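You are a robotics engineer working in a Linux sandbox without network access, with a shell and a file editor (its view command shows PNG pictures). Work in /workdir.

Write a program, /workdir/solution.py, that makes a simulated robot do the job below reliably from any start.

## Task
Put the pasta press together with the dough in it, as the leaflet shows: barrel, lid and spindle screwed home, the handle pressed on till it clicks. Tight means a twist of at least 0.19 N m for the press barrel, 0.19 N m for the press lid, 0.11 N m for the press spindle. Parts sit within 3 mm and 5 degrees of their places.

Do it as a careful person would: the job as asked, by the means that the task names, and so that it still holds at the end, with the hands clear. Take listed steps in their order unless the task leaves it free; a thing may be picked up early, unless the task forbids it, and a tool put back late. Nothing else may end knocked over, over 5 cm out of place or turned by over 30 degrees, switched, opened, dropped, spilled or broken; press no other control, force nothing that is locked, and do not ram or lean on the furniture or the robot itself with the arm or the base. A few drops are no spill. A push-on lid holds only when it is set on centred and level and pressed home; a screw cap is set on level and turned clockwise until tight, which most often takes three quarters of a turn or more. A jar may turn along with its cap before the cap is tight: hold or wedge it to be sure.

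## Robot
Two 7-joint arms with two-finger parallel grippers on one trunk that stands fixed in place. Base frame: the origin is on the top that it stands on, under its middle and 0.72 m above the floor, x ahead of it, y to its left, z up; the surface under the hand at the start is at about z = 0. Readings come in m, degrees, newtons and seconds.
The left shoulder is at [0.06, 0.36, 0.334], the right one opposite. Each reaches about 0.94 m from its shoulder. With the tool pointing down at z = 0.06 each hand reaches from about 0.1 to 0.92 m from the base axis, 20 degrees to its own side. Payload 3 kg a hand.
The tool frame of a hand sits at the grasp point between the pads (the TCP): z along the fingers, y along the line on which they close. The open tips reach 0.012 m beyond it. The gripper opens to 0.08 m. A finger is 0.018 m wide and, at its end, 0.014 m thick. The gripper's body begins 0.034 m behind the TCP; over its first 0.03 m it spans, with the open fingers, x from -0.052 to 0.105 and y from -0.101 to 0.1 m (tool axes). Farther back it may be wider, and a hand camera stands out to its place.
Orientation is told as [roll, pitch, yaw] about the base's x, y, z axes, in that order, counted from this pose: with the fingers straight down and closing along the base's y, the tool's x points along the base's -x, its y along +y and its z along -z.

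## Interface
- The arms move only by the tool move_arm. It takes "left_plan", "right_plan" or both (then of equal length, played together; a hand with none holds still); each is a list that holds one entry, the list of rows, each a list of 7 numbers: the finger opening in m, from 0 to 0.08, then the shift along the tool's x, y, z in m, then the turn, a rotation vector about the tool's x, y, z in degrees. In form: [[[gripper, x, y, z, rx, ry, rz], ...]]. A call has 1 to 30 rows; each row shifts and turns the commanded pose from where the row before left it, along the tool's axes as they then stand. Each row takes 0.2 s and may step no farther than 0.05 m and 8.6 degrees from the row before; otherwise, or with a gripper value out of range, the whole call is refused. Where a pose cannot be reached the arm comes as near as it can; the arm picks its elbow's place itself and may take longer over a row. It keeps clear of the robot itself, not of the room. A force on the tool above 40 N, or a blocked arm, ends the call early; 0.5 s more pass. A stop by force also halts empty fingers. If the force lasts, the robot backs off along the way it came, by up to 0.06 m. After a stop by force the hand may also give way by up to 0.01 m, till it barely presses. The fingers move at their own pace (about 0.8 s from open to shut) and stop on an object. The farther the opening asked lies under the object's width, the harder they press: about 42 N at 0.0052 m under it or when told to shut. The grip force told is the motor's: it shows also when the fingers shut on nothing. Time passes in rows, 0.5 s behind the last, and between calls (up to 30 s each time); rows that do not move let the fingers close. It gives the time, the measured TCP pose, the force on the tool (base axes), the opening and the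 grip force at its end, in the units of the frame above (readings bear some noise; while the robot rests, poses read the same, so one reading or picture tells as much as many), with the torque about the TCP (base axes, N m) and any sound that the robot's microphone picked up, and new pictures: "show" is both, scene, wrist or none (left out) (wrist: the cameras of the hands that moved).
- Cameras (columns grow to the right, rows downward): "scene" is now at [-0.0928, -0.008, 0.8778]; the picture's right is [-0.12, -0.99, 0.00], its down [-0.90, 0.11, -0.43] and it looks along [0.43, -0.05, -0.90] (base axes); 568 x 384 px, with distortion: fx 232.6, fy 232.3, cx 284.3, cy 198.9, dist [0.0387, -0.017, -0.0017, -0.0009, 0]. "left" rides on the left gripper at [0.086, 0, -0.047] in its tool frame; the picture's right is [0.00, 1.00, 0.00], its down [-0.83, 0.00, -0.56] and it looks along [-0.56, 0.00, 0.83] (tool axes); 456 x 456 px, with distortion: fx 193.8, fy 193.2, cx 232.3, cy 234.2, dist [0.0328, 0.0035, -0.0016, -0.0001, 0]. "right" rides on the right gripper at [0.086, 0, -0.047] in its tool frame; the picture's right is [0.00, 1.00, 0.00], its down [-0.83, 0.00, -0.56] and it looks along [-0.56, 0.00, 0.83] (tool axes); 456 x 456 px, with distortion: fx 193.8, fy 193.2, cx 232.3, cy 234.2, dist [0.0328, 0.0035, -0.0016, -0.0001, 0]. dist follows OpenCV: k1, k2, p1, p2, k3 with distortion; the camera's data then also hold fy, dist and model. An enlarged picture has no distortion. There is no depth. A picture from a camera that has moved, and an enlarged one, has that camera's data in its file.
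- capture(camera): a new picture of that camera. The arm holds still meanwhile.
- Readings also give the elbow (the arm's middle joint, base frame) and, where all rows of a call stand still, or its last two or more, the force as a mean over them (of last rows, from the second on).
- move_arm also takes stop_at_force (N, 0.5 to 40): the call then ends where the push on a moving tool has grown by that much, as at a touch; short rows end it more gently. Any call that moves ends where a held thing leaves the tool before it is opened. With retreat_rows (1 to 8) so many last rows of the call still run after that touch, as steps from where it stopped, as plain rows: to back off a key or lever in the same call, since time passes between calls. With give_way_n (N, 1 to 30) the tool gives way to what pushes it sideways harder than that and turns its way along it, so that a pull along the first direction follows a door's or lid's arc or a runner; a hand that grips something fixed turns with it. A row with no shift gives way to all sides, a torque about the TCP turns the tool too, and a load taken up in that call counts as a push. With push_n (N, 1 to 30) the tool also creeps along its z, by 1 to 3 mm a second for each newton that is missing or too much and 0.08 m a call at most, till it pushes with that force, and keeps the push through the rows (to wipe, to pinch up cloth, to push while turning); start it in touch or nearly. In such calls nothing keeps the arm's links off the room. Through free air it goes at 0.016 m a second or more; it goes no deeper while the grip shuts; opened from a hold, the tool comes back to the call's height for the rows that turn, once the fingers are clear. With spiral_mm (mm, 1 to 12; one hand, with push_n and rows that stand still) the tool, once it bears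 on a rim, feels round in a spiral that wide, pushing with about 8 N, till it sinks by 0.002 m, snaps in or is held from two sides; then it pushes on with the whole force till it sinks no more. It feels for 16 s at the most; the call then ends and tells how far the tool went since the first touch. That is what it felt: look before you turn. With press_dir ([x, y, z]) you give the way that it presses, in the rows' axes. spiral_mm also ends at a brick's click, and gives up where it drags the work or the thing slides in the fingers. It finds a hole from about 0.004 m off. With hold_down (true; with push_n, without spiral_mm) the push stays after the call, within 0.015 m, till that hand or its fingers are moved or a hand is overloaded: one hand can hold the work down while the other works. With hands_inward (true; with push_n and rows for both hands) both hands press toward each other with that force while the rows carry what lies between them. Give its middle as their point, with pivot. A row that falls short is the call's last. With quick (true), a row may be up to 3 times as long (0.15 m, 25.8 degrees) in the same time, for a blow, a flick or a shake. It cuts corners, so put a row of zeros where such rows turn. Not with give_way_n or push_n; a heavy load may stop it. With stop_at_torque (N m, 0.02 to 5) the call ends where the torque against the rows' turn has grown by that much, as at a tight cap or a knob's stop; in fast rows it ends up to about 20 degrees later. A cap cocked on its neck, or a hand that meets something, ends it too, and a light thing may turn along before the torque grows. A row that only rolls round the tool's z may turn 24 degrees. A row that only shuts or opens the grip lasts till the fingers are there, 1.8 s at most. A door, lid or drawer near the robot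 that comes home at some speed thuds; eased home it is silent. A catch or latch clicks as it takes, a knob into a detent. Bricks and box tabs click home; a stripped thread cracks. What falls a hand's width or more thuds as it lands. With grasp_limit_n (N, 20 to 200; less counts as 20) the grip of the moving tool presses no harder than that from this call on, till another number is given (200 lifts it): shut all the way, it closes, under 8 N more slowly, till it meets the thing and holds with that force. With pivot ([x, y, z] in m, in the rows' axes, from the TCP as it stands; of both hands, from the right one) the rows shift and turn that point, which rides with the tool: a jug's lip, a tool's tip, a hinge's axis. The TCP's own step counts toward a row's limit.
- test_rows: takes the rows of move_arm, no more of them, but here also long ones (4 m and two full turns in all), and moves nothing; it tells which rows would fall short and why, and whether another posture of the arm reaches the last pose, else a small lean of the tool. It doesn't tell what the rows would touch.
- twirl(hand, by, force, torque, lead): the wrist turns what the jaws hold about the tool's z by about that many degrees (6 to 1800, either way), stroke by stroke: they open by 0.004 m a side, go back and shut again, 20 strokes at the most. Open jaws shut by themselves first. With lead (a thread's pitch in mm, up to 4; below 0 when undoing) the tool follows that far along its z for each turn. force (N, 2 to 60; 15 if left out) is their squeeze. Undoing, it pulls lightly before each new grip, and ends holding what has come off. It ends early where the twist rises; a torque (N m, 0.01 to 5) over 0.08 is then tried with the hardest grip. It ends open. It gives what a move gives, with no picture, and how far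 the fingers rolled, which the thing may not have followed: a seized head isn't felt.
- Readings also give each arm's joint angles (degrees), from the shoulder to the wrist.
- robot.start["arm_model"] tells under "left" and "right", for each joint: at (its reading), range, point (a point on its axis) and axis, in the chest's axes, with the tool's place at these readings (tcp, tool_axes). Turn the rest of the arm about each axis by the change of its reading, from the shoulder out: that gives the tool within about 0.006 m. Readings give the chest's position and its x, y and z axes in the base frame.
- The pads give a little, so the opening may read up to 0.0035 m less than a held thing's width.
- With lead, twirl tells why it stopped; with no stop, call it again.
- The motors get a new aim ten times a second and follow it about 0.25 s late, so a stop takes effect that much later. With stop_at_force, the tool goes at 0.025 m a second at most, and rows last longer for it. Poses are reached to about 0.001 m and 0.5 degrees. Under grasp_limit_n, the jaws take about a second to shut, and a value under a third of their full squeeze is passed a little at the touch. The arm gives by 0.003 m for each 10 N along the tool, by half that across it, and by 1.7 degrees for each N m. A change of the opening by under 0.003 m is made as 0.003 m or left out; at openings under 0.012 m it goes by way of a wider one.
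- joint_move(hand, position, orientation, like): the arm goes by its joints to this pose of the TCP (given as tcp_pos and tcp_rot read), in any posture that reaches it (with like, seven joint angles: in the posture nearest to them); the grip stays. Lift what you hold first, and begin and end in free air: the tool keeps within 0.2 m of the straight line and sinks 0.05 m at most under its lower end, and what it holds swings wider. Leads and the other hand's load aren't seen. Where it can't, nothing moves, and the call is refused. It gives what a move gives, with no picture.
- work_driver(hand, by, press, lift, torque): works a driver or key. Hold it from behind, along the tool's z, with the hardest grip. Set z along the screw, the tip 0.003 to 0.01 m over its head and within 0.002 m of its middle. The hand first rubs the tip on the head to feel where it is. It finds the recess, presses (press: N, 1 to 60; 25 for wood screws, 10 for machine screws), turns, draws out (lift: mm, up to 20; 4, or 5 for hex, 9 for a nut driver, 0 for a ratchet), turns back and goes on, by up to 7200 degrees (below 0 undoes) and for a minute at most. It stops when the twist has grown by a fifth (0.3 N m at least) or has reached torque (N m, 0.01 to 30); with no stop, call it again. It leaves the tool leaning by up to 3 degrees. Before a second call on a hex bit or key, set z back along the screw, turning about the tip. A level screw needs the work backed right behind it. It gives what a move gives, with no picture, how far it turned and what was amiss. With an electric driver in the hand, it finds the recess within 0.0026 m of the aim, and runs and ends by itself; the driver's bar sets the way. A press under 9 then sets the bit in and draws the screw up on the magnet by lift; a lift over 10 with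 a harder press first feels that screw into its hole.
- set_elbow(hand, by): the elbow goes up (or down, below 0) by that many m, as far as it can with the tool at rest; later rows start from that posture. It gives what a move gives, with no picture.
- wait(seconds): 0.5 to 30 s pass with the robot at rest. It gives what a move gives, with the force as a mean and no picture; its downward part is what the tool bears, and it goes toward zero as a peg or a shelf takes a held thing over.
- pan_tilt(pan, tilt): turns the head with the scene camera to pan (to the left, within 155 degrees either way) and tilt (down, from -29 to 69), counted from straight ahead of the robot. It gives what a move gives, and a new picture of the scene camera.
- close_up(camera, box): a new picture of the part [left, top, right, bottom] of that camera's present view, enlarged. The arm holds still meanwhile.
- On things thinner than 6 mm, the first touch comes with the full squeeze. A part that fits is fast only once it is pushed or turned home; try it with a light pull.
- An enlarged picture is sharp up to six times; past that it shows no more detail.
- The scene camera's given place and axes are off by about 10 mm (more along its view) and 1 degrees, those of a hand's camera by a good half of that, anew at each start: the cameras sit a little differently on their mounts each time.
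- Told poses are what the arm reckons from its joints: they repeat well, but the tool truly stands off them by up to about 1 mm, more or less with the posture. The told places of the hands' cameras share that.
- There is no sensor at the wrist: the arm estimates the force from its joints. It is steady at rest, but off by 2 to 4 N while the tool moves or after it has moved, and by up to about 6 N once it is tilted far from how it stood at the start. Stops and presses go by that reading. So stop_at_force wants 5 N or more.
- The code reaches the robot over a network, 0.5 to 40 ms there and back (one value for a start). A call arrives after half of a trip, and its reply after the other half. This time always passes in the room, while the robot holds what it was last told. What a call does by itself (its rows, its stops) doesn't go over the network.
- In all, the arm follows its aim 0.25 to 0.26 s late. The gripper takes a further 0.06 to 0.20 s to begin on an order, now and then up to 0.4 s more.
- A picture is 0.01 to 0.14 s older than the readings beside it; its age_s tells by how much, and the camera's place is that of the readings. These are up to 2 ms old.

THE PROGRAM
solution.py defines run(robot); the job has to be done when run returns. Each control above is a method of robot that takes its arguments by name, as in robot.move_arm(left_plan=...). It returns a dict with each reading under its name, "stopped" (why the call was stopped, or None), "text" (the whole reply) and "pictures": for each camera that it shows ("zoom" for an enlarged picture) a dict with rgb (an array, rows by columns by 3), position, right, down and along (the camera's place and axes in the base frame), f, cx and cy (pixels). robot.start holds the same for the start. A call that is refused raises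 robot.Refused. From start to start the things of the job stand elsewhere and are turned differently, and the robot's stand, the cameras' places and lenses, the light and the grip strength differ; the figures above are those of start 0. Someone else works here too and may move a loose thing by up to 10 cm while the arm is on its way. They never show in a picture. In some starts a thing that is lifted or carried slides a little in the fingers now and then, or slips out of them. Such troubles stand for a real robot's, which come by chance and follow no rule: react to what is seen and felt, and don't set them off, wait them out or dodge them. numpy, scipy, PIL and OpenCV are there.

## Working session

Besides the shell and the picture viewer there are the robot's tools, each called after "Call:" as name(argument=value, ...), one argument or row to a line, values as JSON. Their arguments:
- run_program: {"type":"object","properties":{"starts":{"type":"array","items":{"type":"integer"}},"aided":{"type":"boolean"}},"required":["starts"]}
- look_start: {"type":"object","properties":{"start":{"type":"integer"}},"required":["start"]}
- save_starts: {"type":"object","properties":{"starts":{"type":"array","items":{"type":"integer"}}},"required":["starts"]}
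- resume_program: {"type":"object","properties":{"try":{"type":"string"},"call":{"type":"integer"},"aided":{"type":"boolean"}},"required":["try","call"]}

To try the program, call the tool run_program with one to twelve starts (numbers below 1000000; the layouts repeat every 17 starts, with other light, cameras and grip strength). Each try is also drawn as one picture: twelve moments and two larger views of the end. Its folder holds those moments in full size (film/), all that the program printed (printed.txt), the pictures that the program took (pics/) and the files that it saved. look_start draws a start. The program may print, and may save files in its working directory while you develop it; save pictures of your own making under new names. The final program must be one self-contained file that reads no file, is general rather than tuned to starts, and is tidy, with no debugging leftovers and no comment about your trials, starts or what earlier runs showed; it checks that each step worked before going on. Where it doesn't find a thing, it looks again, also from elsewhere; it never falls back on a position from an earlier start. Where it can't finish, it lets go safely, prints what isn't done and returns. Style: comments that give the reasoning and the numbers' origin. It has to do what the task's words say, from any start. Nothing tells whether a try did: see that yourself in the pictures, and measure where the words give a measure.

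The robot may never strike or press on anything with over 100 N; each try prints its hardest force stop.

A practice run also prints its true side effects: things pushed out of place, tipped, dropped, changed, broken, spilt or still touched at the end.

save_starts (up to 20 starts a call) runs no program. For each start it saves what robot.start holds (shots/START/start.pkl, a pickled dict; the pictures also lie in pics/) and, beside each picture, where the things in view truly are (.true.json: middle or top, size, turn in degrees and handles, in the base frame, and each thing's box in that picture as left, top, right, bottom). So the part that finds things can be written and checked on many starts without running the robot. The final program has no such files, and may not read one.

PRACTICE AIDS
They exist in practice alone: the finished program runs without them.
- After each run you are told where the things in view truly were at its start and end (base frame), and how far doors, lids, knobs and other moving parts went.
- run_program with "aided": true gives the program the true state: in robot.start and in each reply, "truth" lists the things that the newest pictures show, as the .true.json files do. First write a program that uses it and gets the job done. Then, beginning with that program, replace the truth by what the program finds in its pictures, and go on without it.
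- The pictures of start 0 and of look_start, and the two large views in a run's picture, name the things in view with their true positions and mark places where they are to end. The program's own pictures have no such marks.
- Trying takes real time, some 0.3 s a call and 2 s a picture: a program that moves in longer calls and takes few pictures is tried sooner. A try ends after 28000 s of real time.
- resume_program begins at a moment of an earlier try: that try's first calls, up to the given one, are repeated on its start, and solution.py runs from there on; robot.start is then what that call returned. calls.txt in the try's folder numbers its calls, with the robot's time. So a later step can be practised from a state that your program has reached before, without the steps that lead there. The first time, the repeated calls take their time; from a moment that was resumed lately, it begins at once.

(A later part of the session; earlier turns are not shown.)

```bash
cd /workdir/dev; cat src/50_shapes.py src/55_fitting.py src/65_eye.py src/72_parts.py
```

```text
# -------------------------------------------------------------------- shapes
# A shape is a few solids, given in mm. A solid tells which points lie in it, and which
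# edges an eye sees on it: their points and directions, and which of them are outline.

class Lathe:
    """A solid of revolution about z. Its profile (radius, z) runs from the bottom outward,
    up the outside and back inward over the top."""

    CELL = 0.2 * MM

    def __init__(self, profile, frame=np.eye(4)):
        self.profile, self.frame = np.array(profile, float) * MM, frame
        self.low = self.profile[:, 1].min() - MM
        cells = (self.profile - [0, self.low]) / self.CELL
        self.section = np.zeros((cells.max(0).astype(int) + 6)[::-1], np.uint8)
        cv2.fillPoly(self.section, [cells.round().astype(np.int32)], 1)
        self.section = cv2.erode(self.section, np.ones((3, 3)))  # so that no edge hides itself
        radius = self.profile[:, 0].max()
        self.bounds = np.array([[-radius, -radius, self.low + MM], [radius, radius, self.profile[:, 1].max()]])
        along = unit(np.roll(self.profile, -1, 0) - self.profile)
        self.normals = np.c_[along[:, 1], -along[:, 0]]

    def holds(self, points):
        column = np.minimum(np.hypot(points[..., 0], points[..., 1]) / self.CELL, self.section.shape[1] - 1)
        row = np.clip((points[..., 2] - self.low) / self.CELL, 0, self.section.shape[0] - 1)
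        return self.section[row.round().astype(int), column.round().astype(int)] > 0

    def edges(self, eye, step):
        found = []
        for i, (radius, z) in enumerate(self.profile):
            if radius > 0:
                angle = np.linspace(0, 2 * np.pi, int(2 * np.pi * radius / step) + 4, endpoint=False)
                out = np.c_[np.cos(angle), np.sin(angle), 0 * angle]
                points = radius * out + z * Z
                facing = [((eye - points) * (r * out + h * Z)).sum(1) > 0 for r, h in self.normals[[i - 1, i]]]
                seen = facing[0] | facing[1]
                found.append((points[seen], np.cross(Z, out)[seen], (facing[0] ^ facing[1])[seen]))
            # The two lines along which the eye grazes the outer face that starts here.
            (r, h), end = self.normals[i], self.profile[(i + 1) % len(self.profile)]
            count = int(abs(end[1] - z) / step + 0.3)
            if r > 0.5 and count:
                cosine = (radius - h / r * (eye[2] - z)) / max(np.hypot(*eye[:2]), 1e-6)
                for sign in (-1, 1) if abs(cosine) < 1 else ():
                    angle = np.arctan2(eye[1], eye[0]) + sign * np.arccos(cosine)
                    out = np.array([np.cos(angle), np.sin(angle), 0])
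                    found.append(line(radius * out + z * Z, end[0] * out + end[1] * Z, count, True))
        return found


class Block:
    """A box between two corners; rounded edges stand back from the sharp ones by inset."""

    def __init__(self, low, high, inset=0.0, frame=np.eye(4)):
        self.bounds, self.inset, self.frame = np.array([low, high], float) * MM, inset * MM, frame

    def holds(self, points):
        skin = self.inset + 0.2 * MM
        return ((points > self.bounds[0] + skin) & (points < self.bounds[1] - skin)).all(-1)

    def edges(self, eye, step):
        found, inner = [], self.bounds + [[self.inset], [-self.inset]]
        for along, ends in itertools.product(range(3), itertools.product((0, 1), repeat=2)):
            across = [(along + 1) % 3, (along + 2) % 3]
            facing = [(eye[k] > self.bounds[e, k]) == e for k, e in zip(across, ends)]
            if any(facing):
                both = inner.copy()
                both[:, across] = inner[list(ends), across]
                count = int((both[1, along] - both[0, along]) / step) + 1
                found.append(line(*both, count, not all(facing)))
        return found


class Wire(Block):
    """Straight edges without a body, as pairs of ends."""

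    def __init__(self, ends, frame=np.eye(4)):
        super().__init__(np.min(ends, (0, 1)), np.max(ends, (0, 1)), frame=frame)
        self.ends = np.array(ends) * MM

    def holds(self, points):
        return np.zeros(points.shape[:-1], bool)

    def edges(self, eye, step):
        return [line(a, b, int(np.linalg.norm(b - a) / step) + 1, True) for a, b in self.ends]


def line(start, end, count, outline):
    share = (np.arange(count)[:, None] + 0.5) / count
    return start + share * (end - start), np.tile(unit(end - start), (count, 1)), np.full(count, outline)


class Shape:
    def __init__(self, *solids):
        self.solids = solids
        corners = np.vstack([apply(s.frame, grid(*s.bounds.T)) for s in solids])
        self.bounds = np.array([corners.min(0), corners.max(0)])
        self.middle = self.bounds.mean(0)
        self.reach = np.linalg.norm(np.ptp(self.bounds, axis=0)) / 2

    def holds(self, points):
        return np.any([s.holds(apply(inverse(s.frame), points)) for s in self.solids], 0)

    def hides(self, points, eye):
        """Which of the points does the shape hide from the eye? Each line of sight is tried
        where it crosses a solid's bounds, in steps that begin short for an edge's own lip."""
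        hidden = np.zeros(len(points), bool)
        for s in self.solids:
            back = inverse(s.frame)
            start = apply(back, points)
            sight = apply(back, eye) - start + 1e-9
            ends = (s.bounds[:, None] - start) / sight
            near = np.maximum(ends.min(0).max(1), 0.5 * MM / np.linalg.norm(sight, axis=1))
            far = np.minimum(ends.max(0).min(1), 1)
            i = np.flatnonzero((near < far) & ~hidden)
            shares = near[i, None] + (far - near)[i, None] * np.linspace(0.01, 1, 24) ** 1.7
            hidden[i] = s.holds(start[i, None] + shares[..., None] * sight[i, None]).any(1)
        return hidden

    def edges(self, eye, step):
        """Points, directions and outline flags of the edges in sight, in the shape's frame."""
        found = [(apply(s.frame, p), d @ s.frame[:3, :3].T, o)
                 for s in self.solids for p, d, o in s.edges(apply(inverse(s.frame), eye), step)]
        points, directions, outline = (np.concatenate(column) for column in zip(*found))
        seen = ~self.hides(points, eye)
        return points[seen], directions[seen], outline[seen]

    @functools.cache
    def cloud(self, step=4 * MM):
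        """Points that fill the shape, for keeping clear of it."""
        clouds = []
        for s in self.solids:
            points = grid(*[np.linspace(a + MM / 2, b - MM / 2, int((b - a) / step) + 2) for a, b in s.bounds.T])
            rims = [p for eye in (*np.eye(3), *-np.eye(3)) for p, _, _ in s.edges(eye, step)]
            clouds.append(apply(s.frame, np.vstack([points[s.holds(points)], *rims])))
        cloud = np.vstack(clouds)
        return cloud[np.unique((cloud / step * 1.5).round(), axis=0, return_index=True)[1]]


# ------------------------------------------------- fitting shapes to pictures

def edge_strength(view, pixels, normals, offsets, blur):
    """How much of an edge there is (0 to 1) at offsets along each point's normal."""
    along = normals[:, ::-1] * [1, -1]
    spots = pixels[:, None] + offsets[:, None] * normals[:, None]
    half = max(blur, 1.0) * normals[:, None]
    step = np.mean([view.colours(spots + aside + half, blur) - view.colours(spots + aside - half, blur)
                    for aside in np.array([-1.5, 0, 1.5])[:, None, None, None] * blur * along[:, None]], 0)
    return 1.5 * np.linalg.norm(step, axis=-1) / np.sqrt(3) / edge_step(view.colours(spots, blur))


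def in_sight(view, points, others=()):
    """Which points are hidden neither by the camera's own hand nor by the other things?"""
    seen = view.shows(view.project(points))
    for shape, at in [*others, *view.own]:
        back = inverse(at)
        seen[seen] = ~shape.hides(apply(back, points[seen]), apply(back, view.eye))
    return seen


def edges_in(view, shape, at, step, others=()):
    """A shape's edge points that a picture shows: in the base frame, as pixels with their
    normals, and with their weights (an outline is surer to show than a crease)."""
    points, directions, outline = shape.edges(apply(inverse(at), view.eye), step)
    points, directions = apply(at, points), directions @ at[:3, :3].T
    pixels = view.project(points)
    along = view.project(points + 0.1 * MM * directions) - pixels
    seen = in_sight(view, points, others)
    seen &= np.linalg.norm(along, axis=1) * view.pixel_size(apply(at, shape.middle)) > 0.02 * MM
    return points[seen], pixels[seen], unit(along[seen])[:, ::-1] * [1, -1], np.where(outline[seen], 1.0, 0.4)


def edge_peaks(view, pixels, normals, reach, blur):
    """The edges within reach (pixels) along each normal: their offsets and worth, (n, m) each."""
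    spacing = max(blur, 1.0) / 2
    offsets = np.arange(-int(reach / spacing) - 1, int(reach / spacing) + 2) * spacing
    strength = edge_strength(view, pixels, normals, offsets, blur)
    before, middle, after = strength[:, :-2], strength[:, 1:-1], strength[:, 2:]
    peak = (middle > before) & (middle >= after)
    exact = (before - after) / np.minimum(before - 2 * middle + after, -1e-6) / 2
    return offsets[1:-1] + spacing * np.clip(exact, -0.5, 0.5), saturated(middle) * peak


def pulled(offsets, worth, expected, spread):
    """Where the edges near the expected offsets draw each point, and how firmly (0 to 1)."""
    share = worth * np.exp(-0.5 * ((offsets - expected[:, None]) / spread) ** 2)
    total = share.sum(1)
    return (share * offsets).sum(1) / np.maximum(total, 1e-9), total / (total + 0.25)


def outline_scores(view, shape, poses, slack, others=(), count=120):
    """How well a picture's edges agree with a shape at each of many like poses (about 0 for
    none, up to 1), forgiving errors of slack m. The first pose settles which edges show."""
    size = view.pixel_size(apply(poses[0], shape.middle))
    points, _, normals, weights = edges_in(view, shape, poses[0], max(shape.reach / 14, 2 * size), others)
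    if len(points) < 8:
        return np.zeros(len(poses))
    some = np.linspace(0, len(points) - 1, min(count, len(points))).astype(int)
    pixels = view.project(apply(poses, apply(inverse(poses[0]), points[some])))
    x, y = normals[some].T
    agreement = sampled(view.edge_field(slack / size), pixels) * np.c_[x * x - y * y, 2 * x * y]
    return (agreement.sum(-1) * view.shows(pixels)) @ weights[some] / weights[some].sum()


def twisted(at, middle, six):
    """The pose moved by a shift and a small turn about a point, both in base axes."""
    return pose(middle) @ nudge(six) @ pose(-middle) @ at


def refine(views, shape, at, freedom, reach, others=()):
    """Draw a shape's edges onto the pictures' from up to reach m off. Each row of freedom is a
    motion (shift, turn about the shape's middle) of the size that is to be expected.
    Gives the pose and the share of its edges that the pictures then bear out."""
    moved = np.zeros(len(freedom))
    middle = apply(at, shape.middle)
    sizes = [view.pixel_size(middle) for view in views]
    least = 2.5 * min(sizes)
    for span in np.geomspace(max(reach, least), least, max(int(np.log2(max(reach / least, 1)) + 2.5), 2)):
        found = []
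        for view, size in zip(views, sizes):
            points, pixels, normals, weights = edges_in(view, shape, at, max(shape.reach / 30, 2 * size), others)
            if len(points) >= 6:
                far = max(span / size, 2.5)
                slopes = np.array([((view.project(points + 0.01 * (f[:3] + np.cross(f[3:], points - middle)))
                                     - pixels) * normals).sum(1) / 0.01 for f in freedom]).T
                found.append((*edge_peaks(view, pixels, normals, far, max(0.7, far / 6)), slopes, weights, far, size))
        if not found:
            return at, 0.0
        # Neighbouring points err alike: all of them together count as 40 measurements.
        each = 40 / sum(len(f[0]) for f in found)
        step = np.zeros(len(freedom))
        for narrowing in np.geomspace(2, 5, 6):
            matrix, pull = np.eye(len(freedom)), -moved
            for offsets, worth, slopes, weights, far, _ in found:
                spread = max(far / narrowing, 0.7)
                target, firm = pulled(offsets, worth, slopes @ step, spread)
                weighted = slopes.T * weights * firm * each / spread ** 2
                matrix, pull = matrix + weighted @ slopes, pull + weighted @ target
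            step = np.linalg.solve(matrix, pull)
        at, moved = twisted(at, middle, step @ freedom), moved + step
        middle = apply(at, shape.middle)
    borne = [(worth * (np.abs(offsets - (slopes @ step)[:, None]) < max(1.2, 0.25 * MM / size))).max(1) @ weights
             for offsets, worth, slopes, weights, _, size in found]
    return at, float(sum(borne) / sum(f[3].sum() for f in found))


def freedom_of(shifts=(), turns=()):
    """Rows for refine from (direction, m) and (axis, degrees) pairs."""
    return np.array([[*(d * np.asarray(v)), 0, 0, 0] for v, d in shifts]
                    + [[0, 0, 0, *(np.radians(d) * np.asarray(v))] for v, d in turns])


# -------------------------------------------------------------- hand cameras

# Where a camera is told to sit, in tool axes; it sees 47 degrees (a cosine of 0.68) round its axis.
CAMERA, CAMERA_AXIS = np.array([[0.086, 0, -0.047], [-0.56, 0, 0.83]])
# The edges of one finger that stand out in its camera's picture, in mm in tool axes with y
# counted from the pad: the pad's back face, its side, the slanting shank and the tip.
FINGER_EDGES = np.array([
    [(8.87, 0.6, -4.83), (8.87, 7.3, -4.83)], [(-8.83, 0.6, -4.89), (-8.83, 6, -4.89)],
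    [(8.22, -0.05, -4.83), (2.52, -0.05, -4.85)], [(-2.48, -0.05, -4.87), (-8.18, -0.05, -4.89)],
    [(8.86, 9.5, -3.87), (8.82, 9.5, 7.03)], [(8.92, 14.33, -3.87), (8.88, 14.33, 7.03)],
    [(9.48, 7.67, -5.37), (9.52, 15.41, -17.37)], [(-9.44, 8.34, -5.43), (-9.4, 14.63, -17.43)],
    [(9.48, 15.29, -5.37), (9.5, 18.89, -10.87)], [(7.75, 2, 11.21), (7.75, 12, 11.21)]])


def hand_shape(opening):
    """What the hand hides from its own camera, with about 1 mm to spare all round."""
    solids = [Block((-26, -102, -110), (24, 102, -33))]
    for half in (0, 180):
        finger = pose(rotation=turn(Z, half)) @ pose(opening / 2 * Y)
        solids += [Block((-10, 0, -6), (10, 15.5, 13), frame=finger),
                   Block((-10.6, -4.5, -42), (10.6, 4.5, 2), frame=finger @ pose((0, 0.0115, -0.005), turn(X, 32))),
                   Block((-13, 8, -35), (13, 40, -27), frame=finger)]
    return Shape(*solids)


class Eye:
    """The camera on one hand."""

    def __init__(self, arm):
        self.arm = arm
        self.lens = arm.link.call("capture", camera=arm.side)["pictures"][arm.side]
        self.mount = inverse(arm.tool) @ told_camera(self.lens)
        self.cast = None

    def view(self, picture):
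        arm = self.arm
        load = [(arm.held.part.shape, arm.tool @ inverse(arm.held.hold.grasp))] if arm.held else []
        return View(picture, arm.tool @ self.mount, [(hand_shape(arm.opening), arm.tool), *load], self.cast)

    def snap(self):
        return self.view(self.arm.link.call("capture", camera=self.arm.side)["pictures"][self.arm.side])

    def enlarged(self, middle, side):
        """A square of the present view; an enlargement shows no more detail past six times."""
        size = np.array(self.lens["rgb"].shape[1::-1])
        side = int(np.clip(side, size.min() / 6, size.min() - 1))
        corner = np.clip(np.subtract(middle, side / 2), 0, size - 1 - side).astype(int)
        reply = self.arm.link.call("close_up", camera=self.arm.side, box=[*corner.tolist(), *(corner + side).tolist()])
        return self.view(reply["pictures"]["zoom"])

    def close_up(self, points, margin):
        """A picture that takes in the points with a margin (m) round them."""
        whole = self.view(self.lens)
        pixels = np.clip(whole.project(points), 0, whole.size)
        return self.enlarged((pixels.min(0) + pixels.max(0)) / 2,
                             np.ptp(pixels, axis=0).max() + 2 * margin / whole.pixel_size(np.mean(points, 0)))

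    def calibrate(self):
        """The camera sits some mm and a degree off its told place. The hand's own open fingers
        are a known pattern in its view, so fitting their edges tells where it truly sits."""
        tool = self.arm.tool
        finger = FINGER_EDGES + [0, self.arm.opening / 2 / MM, 0]
        fingers = [finger, finger * [1, -1, 1]]
        views = [self.close_up(apply(tool, f.reshape(-1, 3) * MM), 0.012) for f in fingers]
        found, agreement = fit_fingers(views, Shape(Wire(np.vstack(fingers))), tool)
        if agreement > 0.5:
            self.mount = inverse(found) @ tool @ self.mount
        return agreement > 0.5


def fit_fingers(views, pattern, tool):
    for view in views:
        view.own = ()
    poses = tool @ pose(np.vstack([np.zeros(3), grid(*[np.arange(-21, 21.1, 1.5) * MM] * 3)]))
    scores = sum(outline_scores(view, pattern, poses, 0.8 * MM, count=60) for view in views)
    freedom = freedom_of([(a, 5 * MM) for a in np.eye(3)], [(a, 2) for a in np.eye(3)])
    fits = [refine(views, pattern, poses[i], freedom, 2 * MM) for i in np.argsort(-scores)[:12:3]]
    return refine(views, pattern, max(fits, key=lambda fit: fit[1])[0], freedom, 0.5 * MM)
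# ------------------------------------------------------- the press's parts
# Sizes in mm, measured in close-ups. Each part's z is its axis as it goes into the press,
# counted from its foot.

class Part:
    """A rigid thing: its solids by colour, and the ways in which it can rest on a level top,
    as (tilt about its y, roll about its x, the turn after which it looks the same again)."""

    def __init__(self, name, rests, **coats):
        self.name = name
        self.coats = {colour: Shape(*solids) for colour, solids in coats.items()}
        self.shape = Shape(*itertools.chain(*coats.values()))
        self.cloud = self.shape.cloud()
        self.rests = []
        for tilt, roll, period in rests:
            rest = pose(rotation=turn(Y, tilt) @ turn(X, roll)) @ pose(-self.shape.middle)
            self.rests.append((shifted(rest, -apply(rest, self.cloud)[:, 2].min() * Z), np.arange(0, period or 1, 10)))


def standing_at(x, profile):
    return Lathe(profile, pose(x * MM * X))


UPRIGHT, UPSIDE_DOWN, LYING = (0, 0, 0), (180, 0, 0), (90, 0, 360)
RING = Lathe([(15.85, 100), (22.56, 100), (22.56, 110), (20.4, 110), (19.33, 108.9), (19.33, 102.1), (15.85, 102.1)])
STAND = Part("stand", [(0, 0, 180)], brass=[RING],
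             green=[Block((-85, -70, 0), (85, 70, 12), 1.2), Block((-70, -33, 90), (70, 33, 100), 1)],
             steel=[standing_at(x, profile) for x in (-56, 56) for profile in (
                 [(0, 12), (6, 12), (6, 90), (0, 90)], [(0, 100), (7.5, 100), (7.5, 105), (4, 109), (0, 109)])])
SOCKET = Part("brass ring", [UPRIGHT], brass=[RING])
HOLDER = Part("holder", [(0, 0, 90)], wood=[Block((-29.6, -29.6, 0), (29.6, 29.6, 36), 0.4),
                                            Lathe([(6.5, 35.9), (6.6, 35.9), (6.6, 36), (6.5, 36)])])
BOARD = Part("board", [(0, 0, 90)], wood=[Block((-37.5, -37.5, 0), (37.5, 37.5, 10), 0.4)])  # too low for the relief
DISC = [(0, 0), (17.85, 0), (18.95, 1.1), (18.95, 14.9), (17.85, 16), (0, 16)]
DIE = Part("die", [UPRIGHT, (90, 0, 180)], bronze=[Lathe(DISC)])
LAID_DIE = Part("die in its ring", [UPRIGHT], bronze=[Lathe(DISC, pose(0.1021 * Z))], brass=[RING])
BARREL = Part("barrel", [(92.6, 0, 360), UPRIGHT, UPSIDE_DOWN],
              brass=[Lathe([(23.3, 0), (26.2, 0), (27, 0.8), (27, 13.5), (23.4, 16.2), (23.4, 83), (22.8, 95),
                            (20.5, 95), (20.5, 11), (23.3, 11)])])
ROLL = [(0, 0), (16, 0), (17.4, 1.4), (17.4, 48.6), (16, 50), (0, 50)]
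DOUGH = Part("dough", [UPRIGHT, (90, 0, 180)], dough=[Lathe(ROLL)])
PISTON = Part("piston", [UPRIGHT, LYING, UPSIDE_DOWN, (128, 0, 360)],
              blue=[Lathe([(0, 0), (18.1, 0), (19.1, 1), (19.1, 11.1), (18.1, 12.1), (7.9, 12.1), (7.9, 25.1),
                           (7, 26), (0, 26)])])
LID = Part("lid", [UPRIGHT, UPSIDE_DOWN, LYING, (132, 0, 360)],
           brass=[Lathe([(23.5, 0), (26.7, 0), (27.7, 1), (27.7, 17.1), (26.7, 18.1), (13, 18.1), (13, 33.2),
                         (12, 34.2), (7.8, 34.2), (6.5, 32.9), (6.5, 12), (23.5, 12)])])
# The square on the spindle's head may stand at any angle, so for finding it, it is taken as round.
# From afar the shank is a plain rod; from near by it shows ridges 4 mm apart.
SHANK, COLLAR = [(0, 0), (4.5, 0), (5.5, 1), (5.5, 70)], [(12.75, 70), (12.75, 81.9)]
HEAD = [*COLLAR, (5, 81.9), (5, 93.7), (0, 93.7)]
PEG = Block((-4.5, -4.5, 81), (4.5, 4.5, 93.8), 0.15)
SPINDLE = Part("spindle", [(84, 0, 360)], thread=[Lathe([*SHANK, *HEAD])])
RIDGED = Shape(Lathe([(0, 0), *((6 if z % 4 else 4.75, z) for z in range(0, 71, 2)), *HEAD]))
SQUARED = Shape(Lathe([*SHANK, *COLLAR, (0, 81.9)]), PEG)
SQUARE = Part("square", [(0, 0, 90)], steel=[Lathe([(0, 70), *COLLAR, (0, 81.9)]), PEG])
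HANDLE = Part("handle", [(0, roll, 180) for roll in (0, 90, 180, 270)],
              steel=[Block((-12.9, -10.9, 0), (12.9, 10.9, 18.8), 0.3)],
              wood=[Lathe([(0, 12.9), (5.9, 12.9), (8.7, 30), (8.7, 67), (6.9, 68.8), (0, 68.8)],
                          pose(0.0095 * Z, turn(Y, end))) for end in (-90, 90)])
HOLE = Shape(Wire([[turn(Z, a) @ (4.8, y, 0) for y in (-4, 4)] for a in range(0, 360, 90)]))


@functools.cache
def squeezed(opening):
    """In the jaws the dough flattens along its whole length, to 0.6 mm more than they read."""
    return Part("dough", [UPRIGHT], dough=[Lathe(ROLL, np.diag([1, min((opening + 0.6 * MM) / 0.0348, 1), 1, 1]))])
```

Call:
run_program(
  starts=[5102,5108,5110,5111,5112,5115,5106,5114,5109,5101,5107,5113],
)

```text
start 5102: the program ran to its end; ended at 867 s after 466 calls; force stops 0; side effects: none; picture: runs/047_start5102/film.png
truly, at the start (base frame, m): pasta press stand middle [0.385, -0.088, 0.055], turned -3.0 degrees; bronze pasta die middle [0.247, -0.211, 0.008], turned 175.0 degrees; pasta dough middle [0.272, 0.025, 0.025], turned 173.0 degrees; press piston middle [0.161, -0.266, 0.013], turned -140.0 degrees; press barrel middle [0.182, -0.027, 0.026], turned 180.0 degrees; press lid middle [0.258, -0.29, 0.017], turned -119.0 degrees; press spindle middle [0.425, -0.228, 0.01], turned 174.0 degrees; press handle middle [0.1, -0.173, 0.01], turned 18.0 degrees; drip pan middle [0.428, -0.49, 0.013], turned -90.0 degrees; spindle holder middle [0.36, -0.28, 0.018], turned -90.0 degrees; notched rail middle [0.322, -0.49, 0.036], turned -90.0 degrees; notched rail middle [0.267, -0.49, 0.036], turned -90.0 degrees; rail holder middle [0.265, -0.49, 0.01], turned -90.0 degrees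; pasta press leaflet middle [0.635, -0.105, 0.118], turned -87.0 degrees; dough board middle [0.42, 0.06, 0.005], turned -86.0 degrees
truly, at the end (base frame, m): pasta press stand middle [0.385, -0.088, 0.055], turned -4.0 degrees; pasta dough middle [0.384, -0.085, 0.143], turned 133.0 degrees; press piston middle [0.385, -0.088, 0.181], turned 141.0 degrees; press barrel middle [0.385, -0.088, 0.148], turned 82.0 degrees; press lid middle [0.385, -0.088, 0.201], turned -78.0 degrees; press spindle middle [0.385, -0.088, 0.241], turned -28.0 degrees; press handle middle [0.385, -0.088, 0.286], turned 150.0 degrees
The press is together.

start 5108: the program ran to its end; ended at 1517 s after 771 calls; force stops 0; side effects: none; picture: runs/047_start5108/film.png
truly, at the start (base frame, m): pasta press stand middle [0.36, -0.085, 0.055], turned 180.0 degrees; bronze pasta die middle [0.304, 0.069, 0.008], turned -113.0 degrees; pasta dough middle [0.433, -0.201, 0.025], turned -29.0 degrees; press piston middle [0.178, 0.096, 0.013], turned 12.0 degrees; press barrel middle [0.144, 0.006, 0.026], turned -163.0 degrees; press lid middle [0.261, -0.306, 0.017], turned -29.0 degrees; press spindle middle [0.077, -0.122, 0.01], turned 157.0 degrees; press handle middle [0.187, -0.183, 0.01], turned -178.0 degrees; pasta press leaflet middle [0.609, -0.138, 0.118], turned -91.0 degrees; dough board middle [0.42, 0.06, 0.005], turned -86.0 degrees; drying rod middle [0.345, 0.169, 0.017], turned -90.0 degrees; drying rod middle [0.35, 0.209, 0.017], turned -90.0 degrees; notched rail middle [0.322, -0.49, 0.036], turned -90.0 degrees; drip pan middle [0.428, -0.49, 0.013], turned -90.0 degrees; drying rod middle [0.348, 0.249, 0.017], turned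 -90.0 degrees; spindle holder middle [0.36, -0.28, 0.018], turned -90.0 degrees
truly, at the end (base frame, m): pasta press stand middle [0.36, -0.086, 0.055], turned 179.0 degrees; bronze pasta die middle [0.36, -0.085, 0.11], turned -144.0 degrees; press piston middle [0.36, -0.086, 0.181], turned -64.0 degrees; press barrel middle [0.36, -0.086, 0.148], turned 91.0 degrees; press lid middle [0.36, -0.086, 0.201], turned -71.0 degrees; press spindle middle [0.36, -0.086, 0.241], turned 65.0 degrees; press handle middle [0.15, -0.181, 0.01], turned 0.0 degrees
truly, parts that move: window sash turns from 0 (shut) to 80 (open) degrees: 0 at the start, 0 to 0 on the way, 0 at the end
Not done: handle

start 5110: the program ran to its end; ended at 952 s after 483 calls; force stops 0; side effects: none; picture: runs/047_start5110/film.png
truly, at the start (base frame, m): pasta press stand middle [0.406, -0.051, 0.055], turned -8.0 degrees; bronze pasta die middle [0.205, -0.112, 0.008], turned 55.0 degrees; pasta dough middle [0.141, -0.063, 0.025], turned -74.0 degrees; press piston middle [0.291, 0.192, 0.013], turned 112.0 degrees; press barrel middle [0.15, 0.203, 0.026], turned 144.0 degrees; press lid middle [0.185, -0.219, 0.017], turned 76.0 degrees; press spindle middle [0.284, -0.214, 0.011], turned -22.0 degrees; press handle middle [0.203, 0.079, 0.01], turned 151.0 degrees; pasta press leaflet middle [0.654, -0.004, 0.118], turned -91.0 degrees; spindle holder middle [0.36, -0.18, 0.018], turned -90.0 degrees; drip pan middle [0.428, -0.39, 0.013], turned -90.0 degrees; notched rail middle [0.322, -0.39, 0.036], turned -90.0 degrees; dough board middle [0.42, 0.16, 0.005], turned -86.0 degrees; notched rail middle [0.267, -0.39, 0.036], turned -90.0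 degrees; rack handle middle [0.209, -0.33, 0.045], turned 0.0 degrees; rail holder middle [0.265, -0.39, 0.01], turned -90.0 degrees
truly, at the end (base frame, m): pasta press stand middle [0.406, -0.051, 0.055], turned -9.0 degrees; bronze pasta die middle [0.406, -0.051, 0.11], turned 32.0 degrees; pasta dough middle [0.404, -0.053, 0.143], turned -83.0 degrees; press piston middle [0.406, -0.051, 0.181], turned 90.0 degrees; press barrel middle [0.406, -0.051, 0.148], turned -3.0 degrees; press lid middle [0.406, -0.051, 0.201], turned -54.0 degrees; press spindle middle [0.406, -0.051, 0.241], turned 39.0 degrees; press handle middle [0.406, -0.051, 0.286], turned 129.0 degrees
The press is together.

start 5111: the program ran to its end; ended at 952 s after 494 calls; force stops 0; side effects: none; picture: runs/047_start5111/film.png
truly, at the start (base frame, m): pasta press stand middle [0.41, -0.016, 0.055], turned 17.0 degrees; bronze pasta die middle [0.311, 0.132, 0.008], turned 132.0 degrees; pasta dough middle [0.385, 0.212, 0.025], turned -48.0 degrees; press piston middle [0.185, 0.216, 0.013], turned -79.0 degrees; press barrel middle [0.224, 0.106, 0.026], turned -102.0 degrees; press lid middle [0.173, -0.083, 0.017], turned 135.0 degrees; press spindle middle [0.192, -0.179, 0.011], turned 78.0 degrees; press handle middle [0.268, -0.034, 0.01], turned 86.0 degrees; window handle middle [0.829, -0.194, 0.607], turned to 0.0 degrees (shut 0.0, open 90.0); pasta press leaflet middle [0.651, 0.002, 0.118], turned -89.0 degrees; dough board middle [0.42, 0.16, 0.005], turned -86.0 degrees; drying rod middle [0.35, 0.309, 0.017], turned -90.0 degrees; drying rod middle [0.345, 0.269, 0.017], turned -90.0 degrees; drying rod middle [0.348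, 0.349, 0.017], turned -90.0 degrees; spindle holder middle [0.36, -0.18, 0.018], turned -90.0 degrees; drip pan middle [0.428, -0.39, 0.013], turned -90.0 degrees
truly, at the end (base frame, m): pasta press stand middle [0.41, -0.015, 0.055], turned 16.0 degrees; bronze pasta die middle [0.41, -0.015, 0.11], turned 101.0 degrees; pasta dough middle [0.407, -0.016, 0.143], turned -44.0 degrees; press piston middle [0.41, -0.015, 0.181], turned 42.0 degrees; press barrel middle [0.41, -0.015, 0.148], turned 1.0 degrees; press lid middle [0.41, -0.015, 0.201], turned -176.0 degrees; press spindle middle [0.41, -0.015, 0.241], turned 150.0 degrees; press handle middle [0.41, -0.015, 0.286], turned 150.0 degrees
truly, parts that move: window handle turns from 0 (shut) to 90 (open) degrees: 0 at the start, 0 to 0 on the way, 0 at the end
The press is together.

start 5112: the program ran to its end; ended at 1010 s after 483 calls; force stops 0; side effects: none; picture: runs/047_start5112/film.png
truly, at the start (base frame, m): pasta press stand middle [0.417, 0.072, 0.055], turned -99.0 degrees; bronze pasta die middle [0.25, 0.272, 0.008], turned -176.0 degrees; pasta dough middle [0.314, 0.234, 0.025], turned 91.0 degrees; press piston middle [0.244, -0.106, 0.013], turned -110.0 degrees; press barrel middle [0.07, 0.219, 0.026], turned -153.0 degrees; press lid middle [0.272, 0.133, 0.017], turned 119.0 degrees; press spindle middle [0.272, -0.006, 0.011], turned -28.0 degrees; press handle middle [0.126, -0.022, 0.01], turned -43.0 degrees; drying rod middle [0.345, 0.369, 0.017], turned -90.0 degrees; drying rod middle [0.35, 0.409, 0.017], turned -90.0 degrees; drying rod middle [0.348, 0.449, 0.017], turned -90.0 degrees; drying rod middle [0.355, 0.489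, 0.017], turned -90.0 degrees; rod rest middle [0.35, 0.488, 0.01], turned -90.0 degrees; drying rod middle [0.351, 0.529, 0.017], turned -90.0 degrees; skewer rack leaflet middle [0.649, -0.58, 0.118], turned -90.0 degrees; dough board middle [0.42, 0.26, 0.005], turned -86.0 degrees
truly, at the end (base frame, m): pasta press stand middle [0.417, 0.071, 0.055], turned -99.0 degrees; bronze pasta die middle [0.417, 0.071, 0.11], turned 69.0 degrees; pasta dough middle [0.417, 0.074, 0.143], turned 63.0 degrees; press piston middle [0.416, 0.071, 0.181], turned -76.0 degrees; press barrel middle [0.417, 0.071, 0.148], turned -167.0 degrees; press lid middle [0.417, 0.071, 0.201], turned 112.0 degrees; press spindle middle [0.417, 0.071, 0.241], turned -93.0 degrees; press handle middle [0.417, 0.071, 0.286], turned 85.0 degrees
The press is together.

start 5115: the program ran to its end; ended at 939 s after 523 calls; force stops 0; side effects: none; picture: runs/047_start5115/film.png
truly, at the start (base frame, m): pasta press stand middle [0.326, -0.02, 0.055], turned -81.0 degrees; bronze pasta die middle [0.099, 0.044, 0.008], turned 89.0 degrees; pasta dough middle [0.298, 0.134, 0.025], turned 45.0 degrees; press piston middle [0.094, 0.184, 0.013], turned 77.0 degrees; press barrel middle [0.196, 0.143, 0.026], turned 99.0 degrees; press lid middle [0.27, -0.212, 0.017], turned 12.0 degrees; press spindle middle [0.126, -0.178, 0.011], turned 98.0 degrees; press handle middle [0.145, -0.051, 0.01], turned -150.0 degrees; pasta press leaflet middle [0.625, 0.016, 0.118], turned -85.0 degrees; dough board middle [0.42, 0.16, 0.005], turned -86.0 degrees; drip pan middle [0.428, -0.39, 0.013], turned -90.0 degrees; spindle holder middle [0.36, -0.18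, 0.018], turned -90.0 degrees; drying rod middle [0.345, 0.269, 0.017], turned -90.0 degrees; drying rod middle [0.35, 0.309, 0.017], turned -90.0 degrees; drying rod middle [0.348, 0.349, 0.017], turned -90.0 degrees; drying rod middle [0.355, 0.389, 0.017], turned -90.0 degrees
truly, at the end (base frame, m): pasta press stand middle [0.326, -0.02, 0.055], turned -82.0 degrees; pasta dough middle [0.324, -0.018, 0.143], turned 29.0 degrees; press piston middle [0.325, -0.02, 0.181], turned 101.0 degrees; press barrel middle [0.326, -0.02, 0.148], turned 12.0 degrees; press lid middle [0.326, -0.02, 0.201], turned 38.0 degrees; press spindle middle [0.326, -0.02, 0.241], turned -4.0 degrees; press handle middle [0.326, -0.02, 0.286], turned 175.0 degrees
The press is together.

start 5106: the program ran to its end; ended at 1195 s after 615 calls; force stops 1, the hardest at 57 N; side effects: none; picture: runs/047_start5106/film.png
truly, at the start (base frame, m): pasta press stand middle [0.407, -0.504, 0.055], turned 7.0 degrees; bronze pasta die middle [0.196, -0.362, 0.008], turned -153.0 degrees; pasta dough middle [0.406, -0.378, 0.017], turned -150.0 degrees; press piston middle [0.267, -0.59, 0.013], turned -103.0 degrees; press barrel middle [0.192, -0.278, 0.026], turned 176.0 degrees; press lid middle [0.281, -0.669, 0.017], turned 103.0 degrees; press spindle middle [0.169, -0.625, 0.01], turned -110.0 degrees; press handle middle [0.188, -0.486, 0.01], turned 170.0 degrees; rack handle middle [0.209, -0.78, 0.045], turned 0.0 degrees; rack handle middle [0.209, -0.9, 0.045], turned 0.0 degrees; drying rod middle [0.355, -0.061, 0.017], turned -90.0 degrees; drying rod middle [0.351, -0.021, 0.017], turned -90.0 degrees; drying rod middle [0.346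, 0.019, 0.017], turned -90.0 degrees; drying rod middle [0.348, -0.101, 0.017], turned -90.0 degrees; rod rest middle [0.35, -0.062, 0.01], turned -90.0 degrees; drying rod middle [0.353, 0.059, 0.017], turned -90.0 degrees
truly, at the end (base frame, m): pasta press stand middle [0.407, -0.504, 0.055], turned 7.0 degrees; press barrel middle [0.407, -0.504, 0.148], turned -93.0 degrees; press lid middle [0.407, -0.504, 0.201], turned -107.0 degrees; press spindle middle [0.407, -0.504, 0.241], turned -106.0 degrees; press handle middle [0.407, -0.504, 0.286], turned 74.0 degrees
The press is together.

start 5114: the program ran to its end; ended at 931 s after 454 calls; force stops 0; side effects: none; picture: runs/047_start5114/film.png
truly, at the start (base frame, m): pasta press stand middle [0.414, 0.008, 0.055], turned -80.0 degrees; bronze pasta die middle [0.28, 0.12, 0.008], turned -169.0 degrees; pasta dough middle [0.219, 0.194, 0.025], turned 19.0 degrees; press piston middle [0.162, 0.133, 0.013], turned -179.0 degrees; press barrel middle [0.136, -0.059, 0.026], turned 88.0 degrees; press lid middle [0.206, -0.219, 0.017], turned -27.0 degrees; press spindle middle [0.459, -0.209, 0.011], turned -168.0 degrees; press handle middle [0.277, -0.018, 0.01], turned -67.0 degrees; pasta press leaflet middle [0.643, 0.096, 0.118], turned -87.0 degrees; spindle holder middle [0.36, -0.18, 0.018], turned -90.0 degrees; drip pan middle [0.428, -0.39, 0.013], turned -90.0 degrees; notched rail middle [0.322, -0.39, 0.036], turned -90.0 degrees; dough board middle [0.42, 0.16, 0.005], turned -86.0 degrees; rack handle middle [0.209, -0.33, 0.045], turned 0.0 degrees; notched rail middle [0.267, -0.39, 0.036], turned -90.0 degrees; drying rod middle [0.345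, 0.269, 0.017], turned -90.0 degrees
truly, at the end (base frame, m): pasta press stand middle [0.414, 0.008, 0.055], turned -81.0 degrees; bronze pasta die middle [0.414, 0.008, 0.11], turned 110.0 degrees; pasta dough middle [0.416, 0.006, 0.143], turned 134.0 degrees; press piston middle [0.414, 0.008, 0.181], turned -170.0 degrees; press barrel middle [0.414, 0.008, 0.148], turned 115.0 degrees; press lid middle [0.414, 0.008, 0.201], turned -139.0 degrees; press spindle middle [0.414, 0.008, 0.241], turned -74.0 degrees; press handle middle [0.414, 0.008, 0.286], turned -73.0 degrees
truly, parts that move: window sash turns from 0 (shut) to 80 (open) degrees: 0 at the start, 0 to 0 on the way, 0 at the end
The press is together.

start 5109: the program ran to its end; ended at 929 s after 493 calls; force stops 1, the hardest at 44 N; side effects: none; picture: runs/047_start5109/film.png
truly, at the start (base frame, m): pasta press stand middle [0.355, -0.122, 0.055], turned -97.0 degrees; bronze pasta die middle [0.116, -0.082, 0.008], turned 179.0 degrees; pasta dough middle [0.504, 0.034, 0.021], turned 79.0 degrees; press piston middle [0.28, 0.048, 0.013], turned 179.0 degrees; press barrel middle [0.189, 0.063, 0.026], turned -3.0 degrees; press lid middle [0.167, -0.241, 0.017], turned -64.0 degrees; press spindle middle [0.226, -0.061, 0.01], turned -148.0 degrees; press handle middle [0.48, -0.131, 0.01], turned -96.0 degrees; pasta press leaflet middle [0.641, -0.155, 0.118], turned -91.0 degrees; spindle holder middle [0.36, -0.28, 0.018], turned -90.0 degrees; drying rod middle [0.35, 0.209, 0.017], turned -90.0 degrees; drying rod middle [0.348, 0.249, 0.017], turned -90.0 degrees; drying rod middle [0.345, 0.169, 0.017], turned -90.0 degrees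; drying rod middle [0.355, 0.289, 0.017], turned -90.0 degrees; drip pan middle [0.428, -0.49, 0.013], turned -90.0 degrees; rod rest middle [0.35, 0.288, 0.01], turned -90.0 degrees
truly, at the end (base frame, m): pasta press stand middle [0.355, -0.122, 0.055], turned -98.0 degrees; pasta dough middle [0.353, -0.12, 0.143], turned 143.0 degrees; press barrel middle [0.355, -0.122, 0.148], turned 38.0 degrees; press lid middle [0.355, -0.122, 0.201], turned -162.0 degrees; press spindle middle [0.355, -0.122, 0.241], turned 39.0 degrees; press handle middle [0.355, -0.122, 0.286], turned -51.0 degrees
The press is together.

start 5101: the program ran to its end; ended at 940 s after 456 calls; force stops 0; side effects: none; picture: runs/047_start5101/film.png
truly, at the start (base frame, m): pasta press stand middle [0.413, 0.015, 0.055], turned -175.0 degrees; bronze pasta die middle [0.127, 0.097, 0.008], turned 121.0 degrees; pasta dough middle [0.456, -0.104, 0.025], turned 119.0 degrees; press piston middle [0.102, -0.008, 0.013], turned 5.0 degrees; press barrel middle [0.267, 0.146, 0.026], turned 98.0 degrees; press lid middle [0.233, -0.218, 0.017], turned -118.0 degrees; press spindle middle [0.183, -0.174, 0.011], turned -83.0 degrees; press handle middle [0.132, -0.095, 0.01], turned -169.0 degrees; pasta press leaflet middle [0.654, 0.042, 0.118], turned -90.0 degrees; drip pan middle [0.428, -0.39, 0.013], turned -90.0 degrees; notched rail middle [0.322, -0.39, 0.036], turned -90.0 degrees; dough board middle [0.42, 0.16, 0.005], turned -86.0 degrees; spindle holder middle [0.36, -0.18, 0.018], turned -90.0 degrees; notched rail middle [0.267, -0.39, 0.036], turned -90.0 degrees; drying rod middle [0.345, 0.269, 0.017], turned -90.0 degrees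; rack handle middle [0.209, -0.33, 0.045], turned 0.0 degrees
truly, at the end (base frame, m): pasta press stand middle [0.413, 0.014, 0.055], turned -175.0 degrees; bronze pasta die middle [0.413, 0.014, 0.11], turned 52.0 degrees; pasta dough middle [0.412, 0.016, 0.143], turned 112.0 degrees; press piston middle [0.413, 0.015, 0.181], turned 25.0 degrees; press barrel middle [0.413, 0.014, 0.148], turned -149.0 degrees; press lid middle [0.413, 0.014, 0.201], turned 126.0 degrees; press spindle middle [0.413, 0.014, 0.241], turned 89.0 degrees; press handle middle [0.413, 0.014, 0.286], turned -91.0 degrees
truly, parts that move: window sash turns from 0 (shut) to 80 (open) degrees: 0 at the start, 0 to 0 on the way, 0 at the end
The press is together.

start 5107: the program ran to its end; ended at 1075 s after 567 calls; force stops 0; side effects: none; picture: runs/047_start5107/film.png
truly, at the start (base frame, m): pasta press stand middle [0.36, -0.01, 0.055], turned -90.0 degrees; bronze pasta die middle [0.061, 0.075, 0.008], turned 148.0 degrees; pasta dough middle [0.483, 0.108, 0.017], turned 13.0 degrees; press piston middle [0.209, 0.131, 0.013], turned 161.0 degrees; press barrel middle [0.169, -0.063, 0.026], turned -56.0 degrees; press lid middle [0.247, -0.199, 0.017], turned -6.0 degrees; press spindle middle [0.483, -0.019, 0.011], turned 163.0 degrees; press handle middle [0.321, 0.173, 0.01], turned -129.0 degrees; pasta press leaflet middle [0.652, 0.074, 0.118], turned -88.0 degrees; dough board middle [0.435, 0.187, 0.005], turned -77.0 degrees; drip pan middle [0.428, -0.39, 0.013], turned -90.0 degrees; spindle holder middle [0.36, -0.18, 0.018], turned -90.0 degrees; drying rod middle [0.345, 0.269, 0.017], turned -90.0 degrees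; drying rod middle [0.35, 0.309, 0.017], turned -90.0 degrees; drying rod middle [0.348, 0.349, 0.017], turned -90.0 degrees
truly, at the end (base frame, m): pasta press stand middle [0.356, -0.011, 0.055], turned -93.0 degrees; pasta dough middle [0.355, -0.009, 0.143], turned 134.0 degrees; press piston middle [0.356, -0.01, 0.181], turned 125.0 degrees; press barrel middle [0.356, -0.011, 0.148], turned -47.0 degrees; press lid middle [0.356, -0.011, 0.201], turned -65.0 degrees; press spindle middle [0.356, -0.011, 0.241], turned -1.0 degrees; press handle middle [0.356, -0.011, 0.286], turned 176.0 degrees
The press is together.

start 5113: the program ran to its end; ended at 1192 s after 622 calls; force stops 0; side effects: none; picture: runs/047_start5113/film.png
truly, at the start (base frame, m): pasta press stand middle [0.354, -0.019, 0.055], turned -91.0 degrees; bronze pasta die middle [0.153, 0.187, 0.008], turned 7.0 degrees; pasta dough middle [0.482, -0.146, 0.025], turned -127.0 degrees; press piston middle [0.235, -0.017, 0.013], turned 66.0 degrees; press barrel middle [0.288, 0.178, 0.026], turned 68.0 degrees; press lid middle [0.182, -0.124, 0.017], turned -110.0 degrees; press spindle middle [0.471, -0.001, 0.01], turned 125.0 degrees; press handle middle [0.136, 0.037, 0.01], turned -62.0 degrees; pasta press leaflet middle [0.649, -0.01, 0.118], turned -90.0 degrees; dough board middle [0.42, 0.16, 0.005], turned -86.0 degrees; drying rod middle [0.345, 0.269, 0.017], turned -90.0 degrees; drying rod middle [0.35, 0.309, 0.017], turned -90.0 degrees; drip pan middle [0.428, -0.39, 0.013], turned -90.0 degrees; drying rod middle [0.348, 0.349, 0.017], turned -90.0 degrees; spindle holder middle [0.36, -0.18, 0.018], turned -90.0 degrees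; notched rail middle [0.322, -0.39, 0.036], turned -90.0 degrees
truly, at the end (base frame, m): pasta press stand middle [0.353, -0.019, 0.055], turned -92.0 degrees; bronze pasta die middle [0.353, -0.02, 0.11], turned 65.0 degrees; pasta dough middle [0.353, -0.017, 0.143], turned -117.0 degrees; press piston middle [0.353, -0.019, 0.181], turned 79.0 degrees; press barrel middle [0.353, -0.019, 0.148], turned 28.0 degrees; press lid middle [0.353, -0.019, 0.201], turned -40.0 degrees; press spindle middle [0.353, -0.019, 0.241], turned -72.0 degrees; press handle middle [0.353, -0.019, 0.286], turned 18.0 degrees
truly, parts that move: window sash turns from 0 (shut) to 80 (open) degrees: 0 at the start, 0 to 0 on the way, 0 at the end
The press is together.
```

```bash
cd /workdir/dev; for s in 5102 5108 5110 5111 5112 5115 5106 5114 5109 5101 5107 5113; do echo "== $s"; grep -h ">>>\|passed its limit\|blocked\|DRAG" ../runs/047_start$s/log.txt | cut -c1-210; done; grep -il "leant" ../runs/047_start*/printed.txt ../runs/047_start*/log.txt
```

```text
== 5102
[332 c108] >>> dough: the dough is not where it was
[867 c150] >>> The press is together.
== 5108
[669 c221] >>> spindle: the spindle has slipped out of the fingers
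[804 c271] >>> spindle: the spindle has slid in the fingers
[999 c283] >>> handle: the handle has slipped out of the fingers
[1068 c306] >>> handle: the handle has slipped out of the fingers
[1179 c753] >>> handle: the handle has slipped out of the fingers
[1360 c882] >>> handle: it does not click
[1390 c885] >>> handle: it does not click
[1426 c887] >>> handle: it does not click
[1517 c905] >>> Not done: handle
== 5110
[218 c140] >>> barrel: the barrel is not where it was
[952 c242] >>> The press is together.
== 5111
[952 c174] >>> The press is together.
== 5112
[170 c99] >>> barrel: no hand can take it
[206 c145] FIRST barrel merit -9.58 right DRAG q [ 27.  37.  62. 136.  37.   2. -80.] seat None  
[1010 c264] >>> The press is together.
== 5115
[701 c166] >>> spindle: the spindle has slid in the fingers
[939 c184] >>> The press is together.
== 5106
[136 c136] FIRST die merit -12.07 left DRAG q [-138.  -70. -130.   65.   -9.   71.  -65.] seat None  
[409 c247]     move_arm {} z 0.0516 F [-0.6, 0.2, 2.0] Tz 0.07 w 0.0534 grip 34.0 stops so far: 1, the hardest at 57 N | stopped in row 8 (left hand): the force on the tool passed its limit at 57 N (the reading
[409 c247] >>> barrel: the left arm was stopped: stopped in row 8 (left hand): the force on the tool passed its limit at 57 N (the readings are from after the stop); the commanded pose is now the measured one
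[442 c268] >>> barrel: the barrel has slid in the fingers
[1195 c334] >>> The press is together.
== 5114
[931 c204] >>> The press is together.
== 5109
[781 c164] FIRST handle merit -6.54 left DRAG q [  39.   28.    6.  126.  -17.    7. -140.] seat None  
[851 c166]     move_arm {'stop_at_force': 20} z 0.034 F [0.0, -1.3, 0.8] Tz 0.0 w 0.0 grip 0.0 stops so far: 1, the hardest at 44 N | stopped in row 4 (left hand): the force on the tool passed its limit at 44 N
[929 c175] >>> The press is together.
== 5101
[181 c94] >>> barrel: the barrel is not where it was
[940 c220] >>> The press is together.
== 5107
[171 c80] >>> die: the die is not where it was
[756 c181] >>> spindle: the spindle has slipped out of the fingers
[1074 c243] >>> The press is together.
== 5113
[158 c73] >>> die: the die has slipped out of the fingers
[191 c78] >>> die: the die is not where it was
[1010 c203] >>> handle: the handle has slipped out of the fingers
[1192 c361] >>> The press is together.
```

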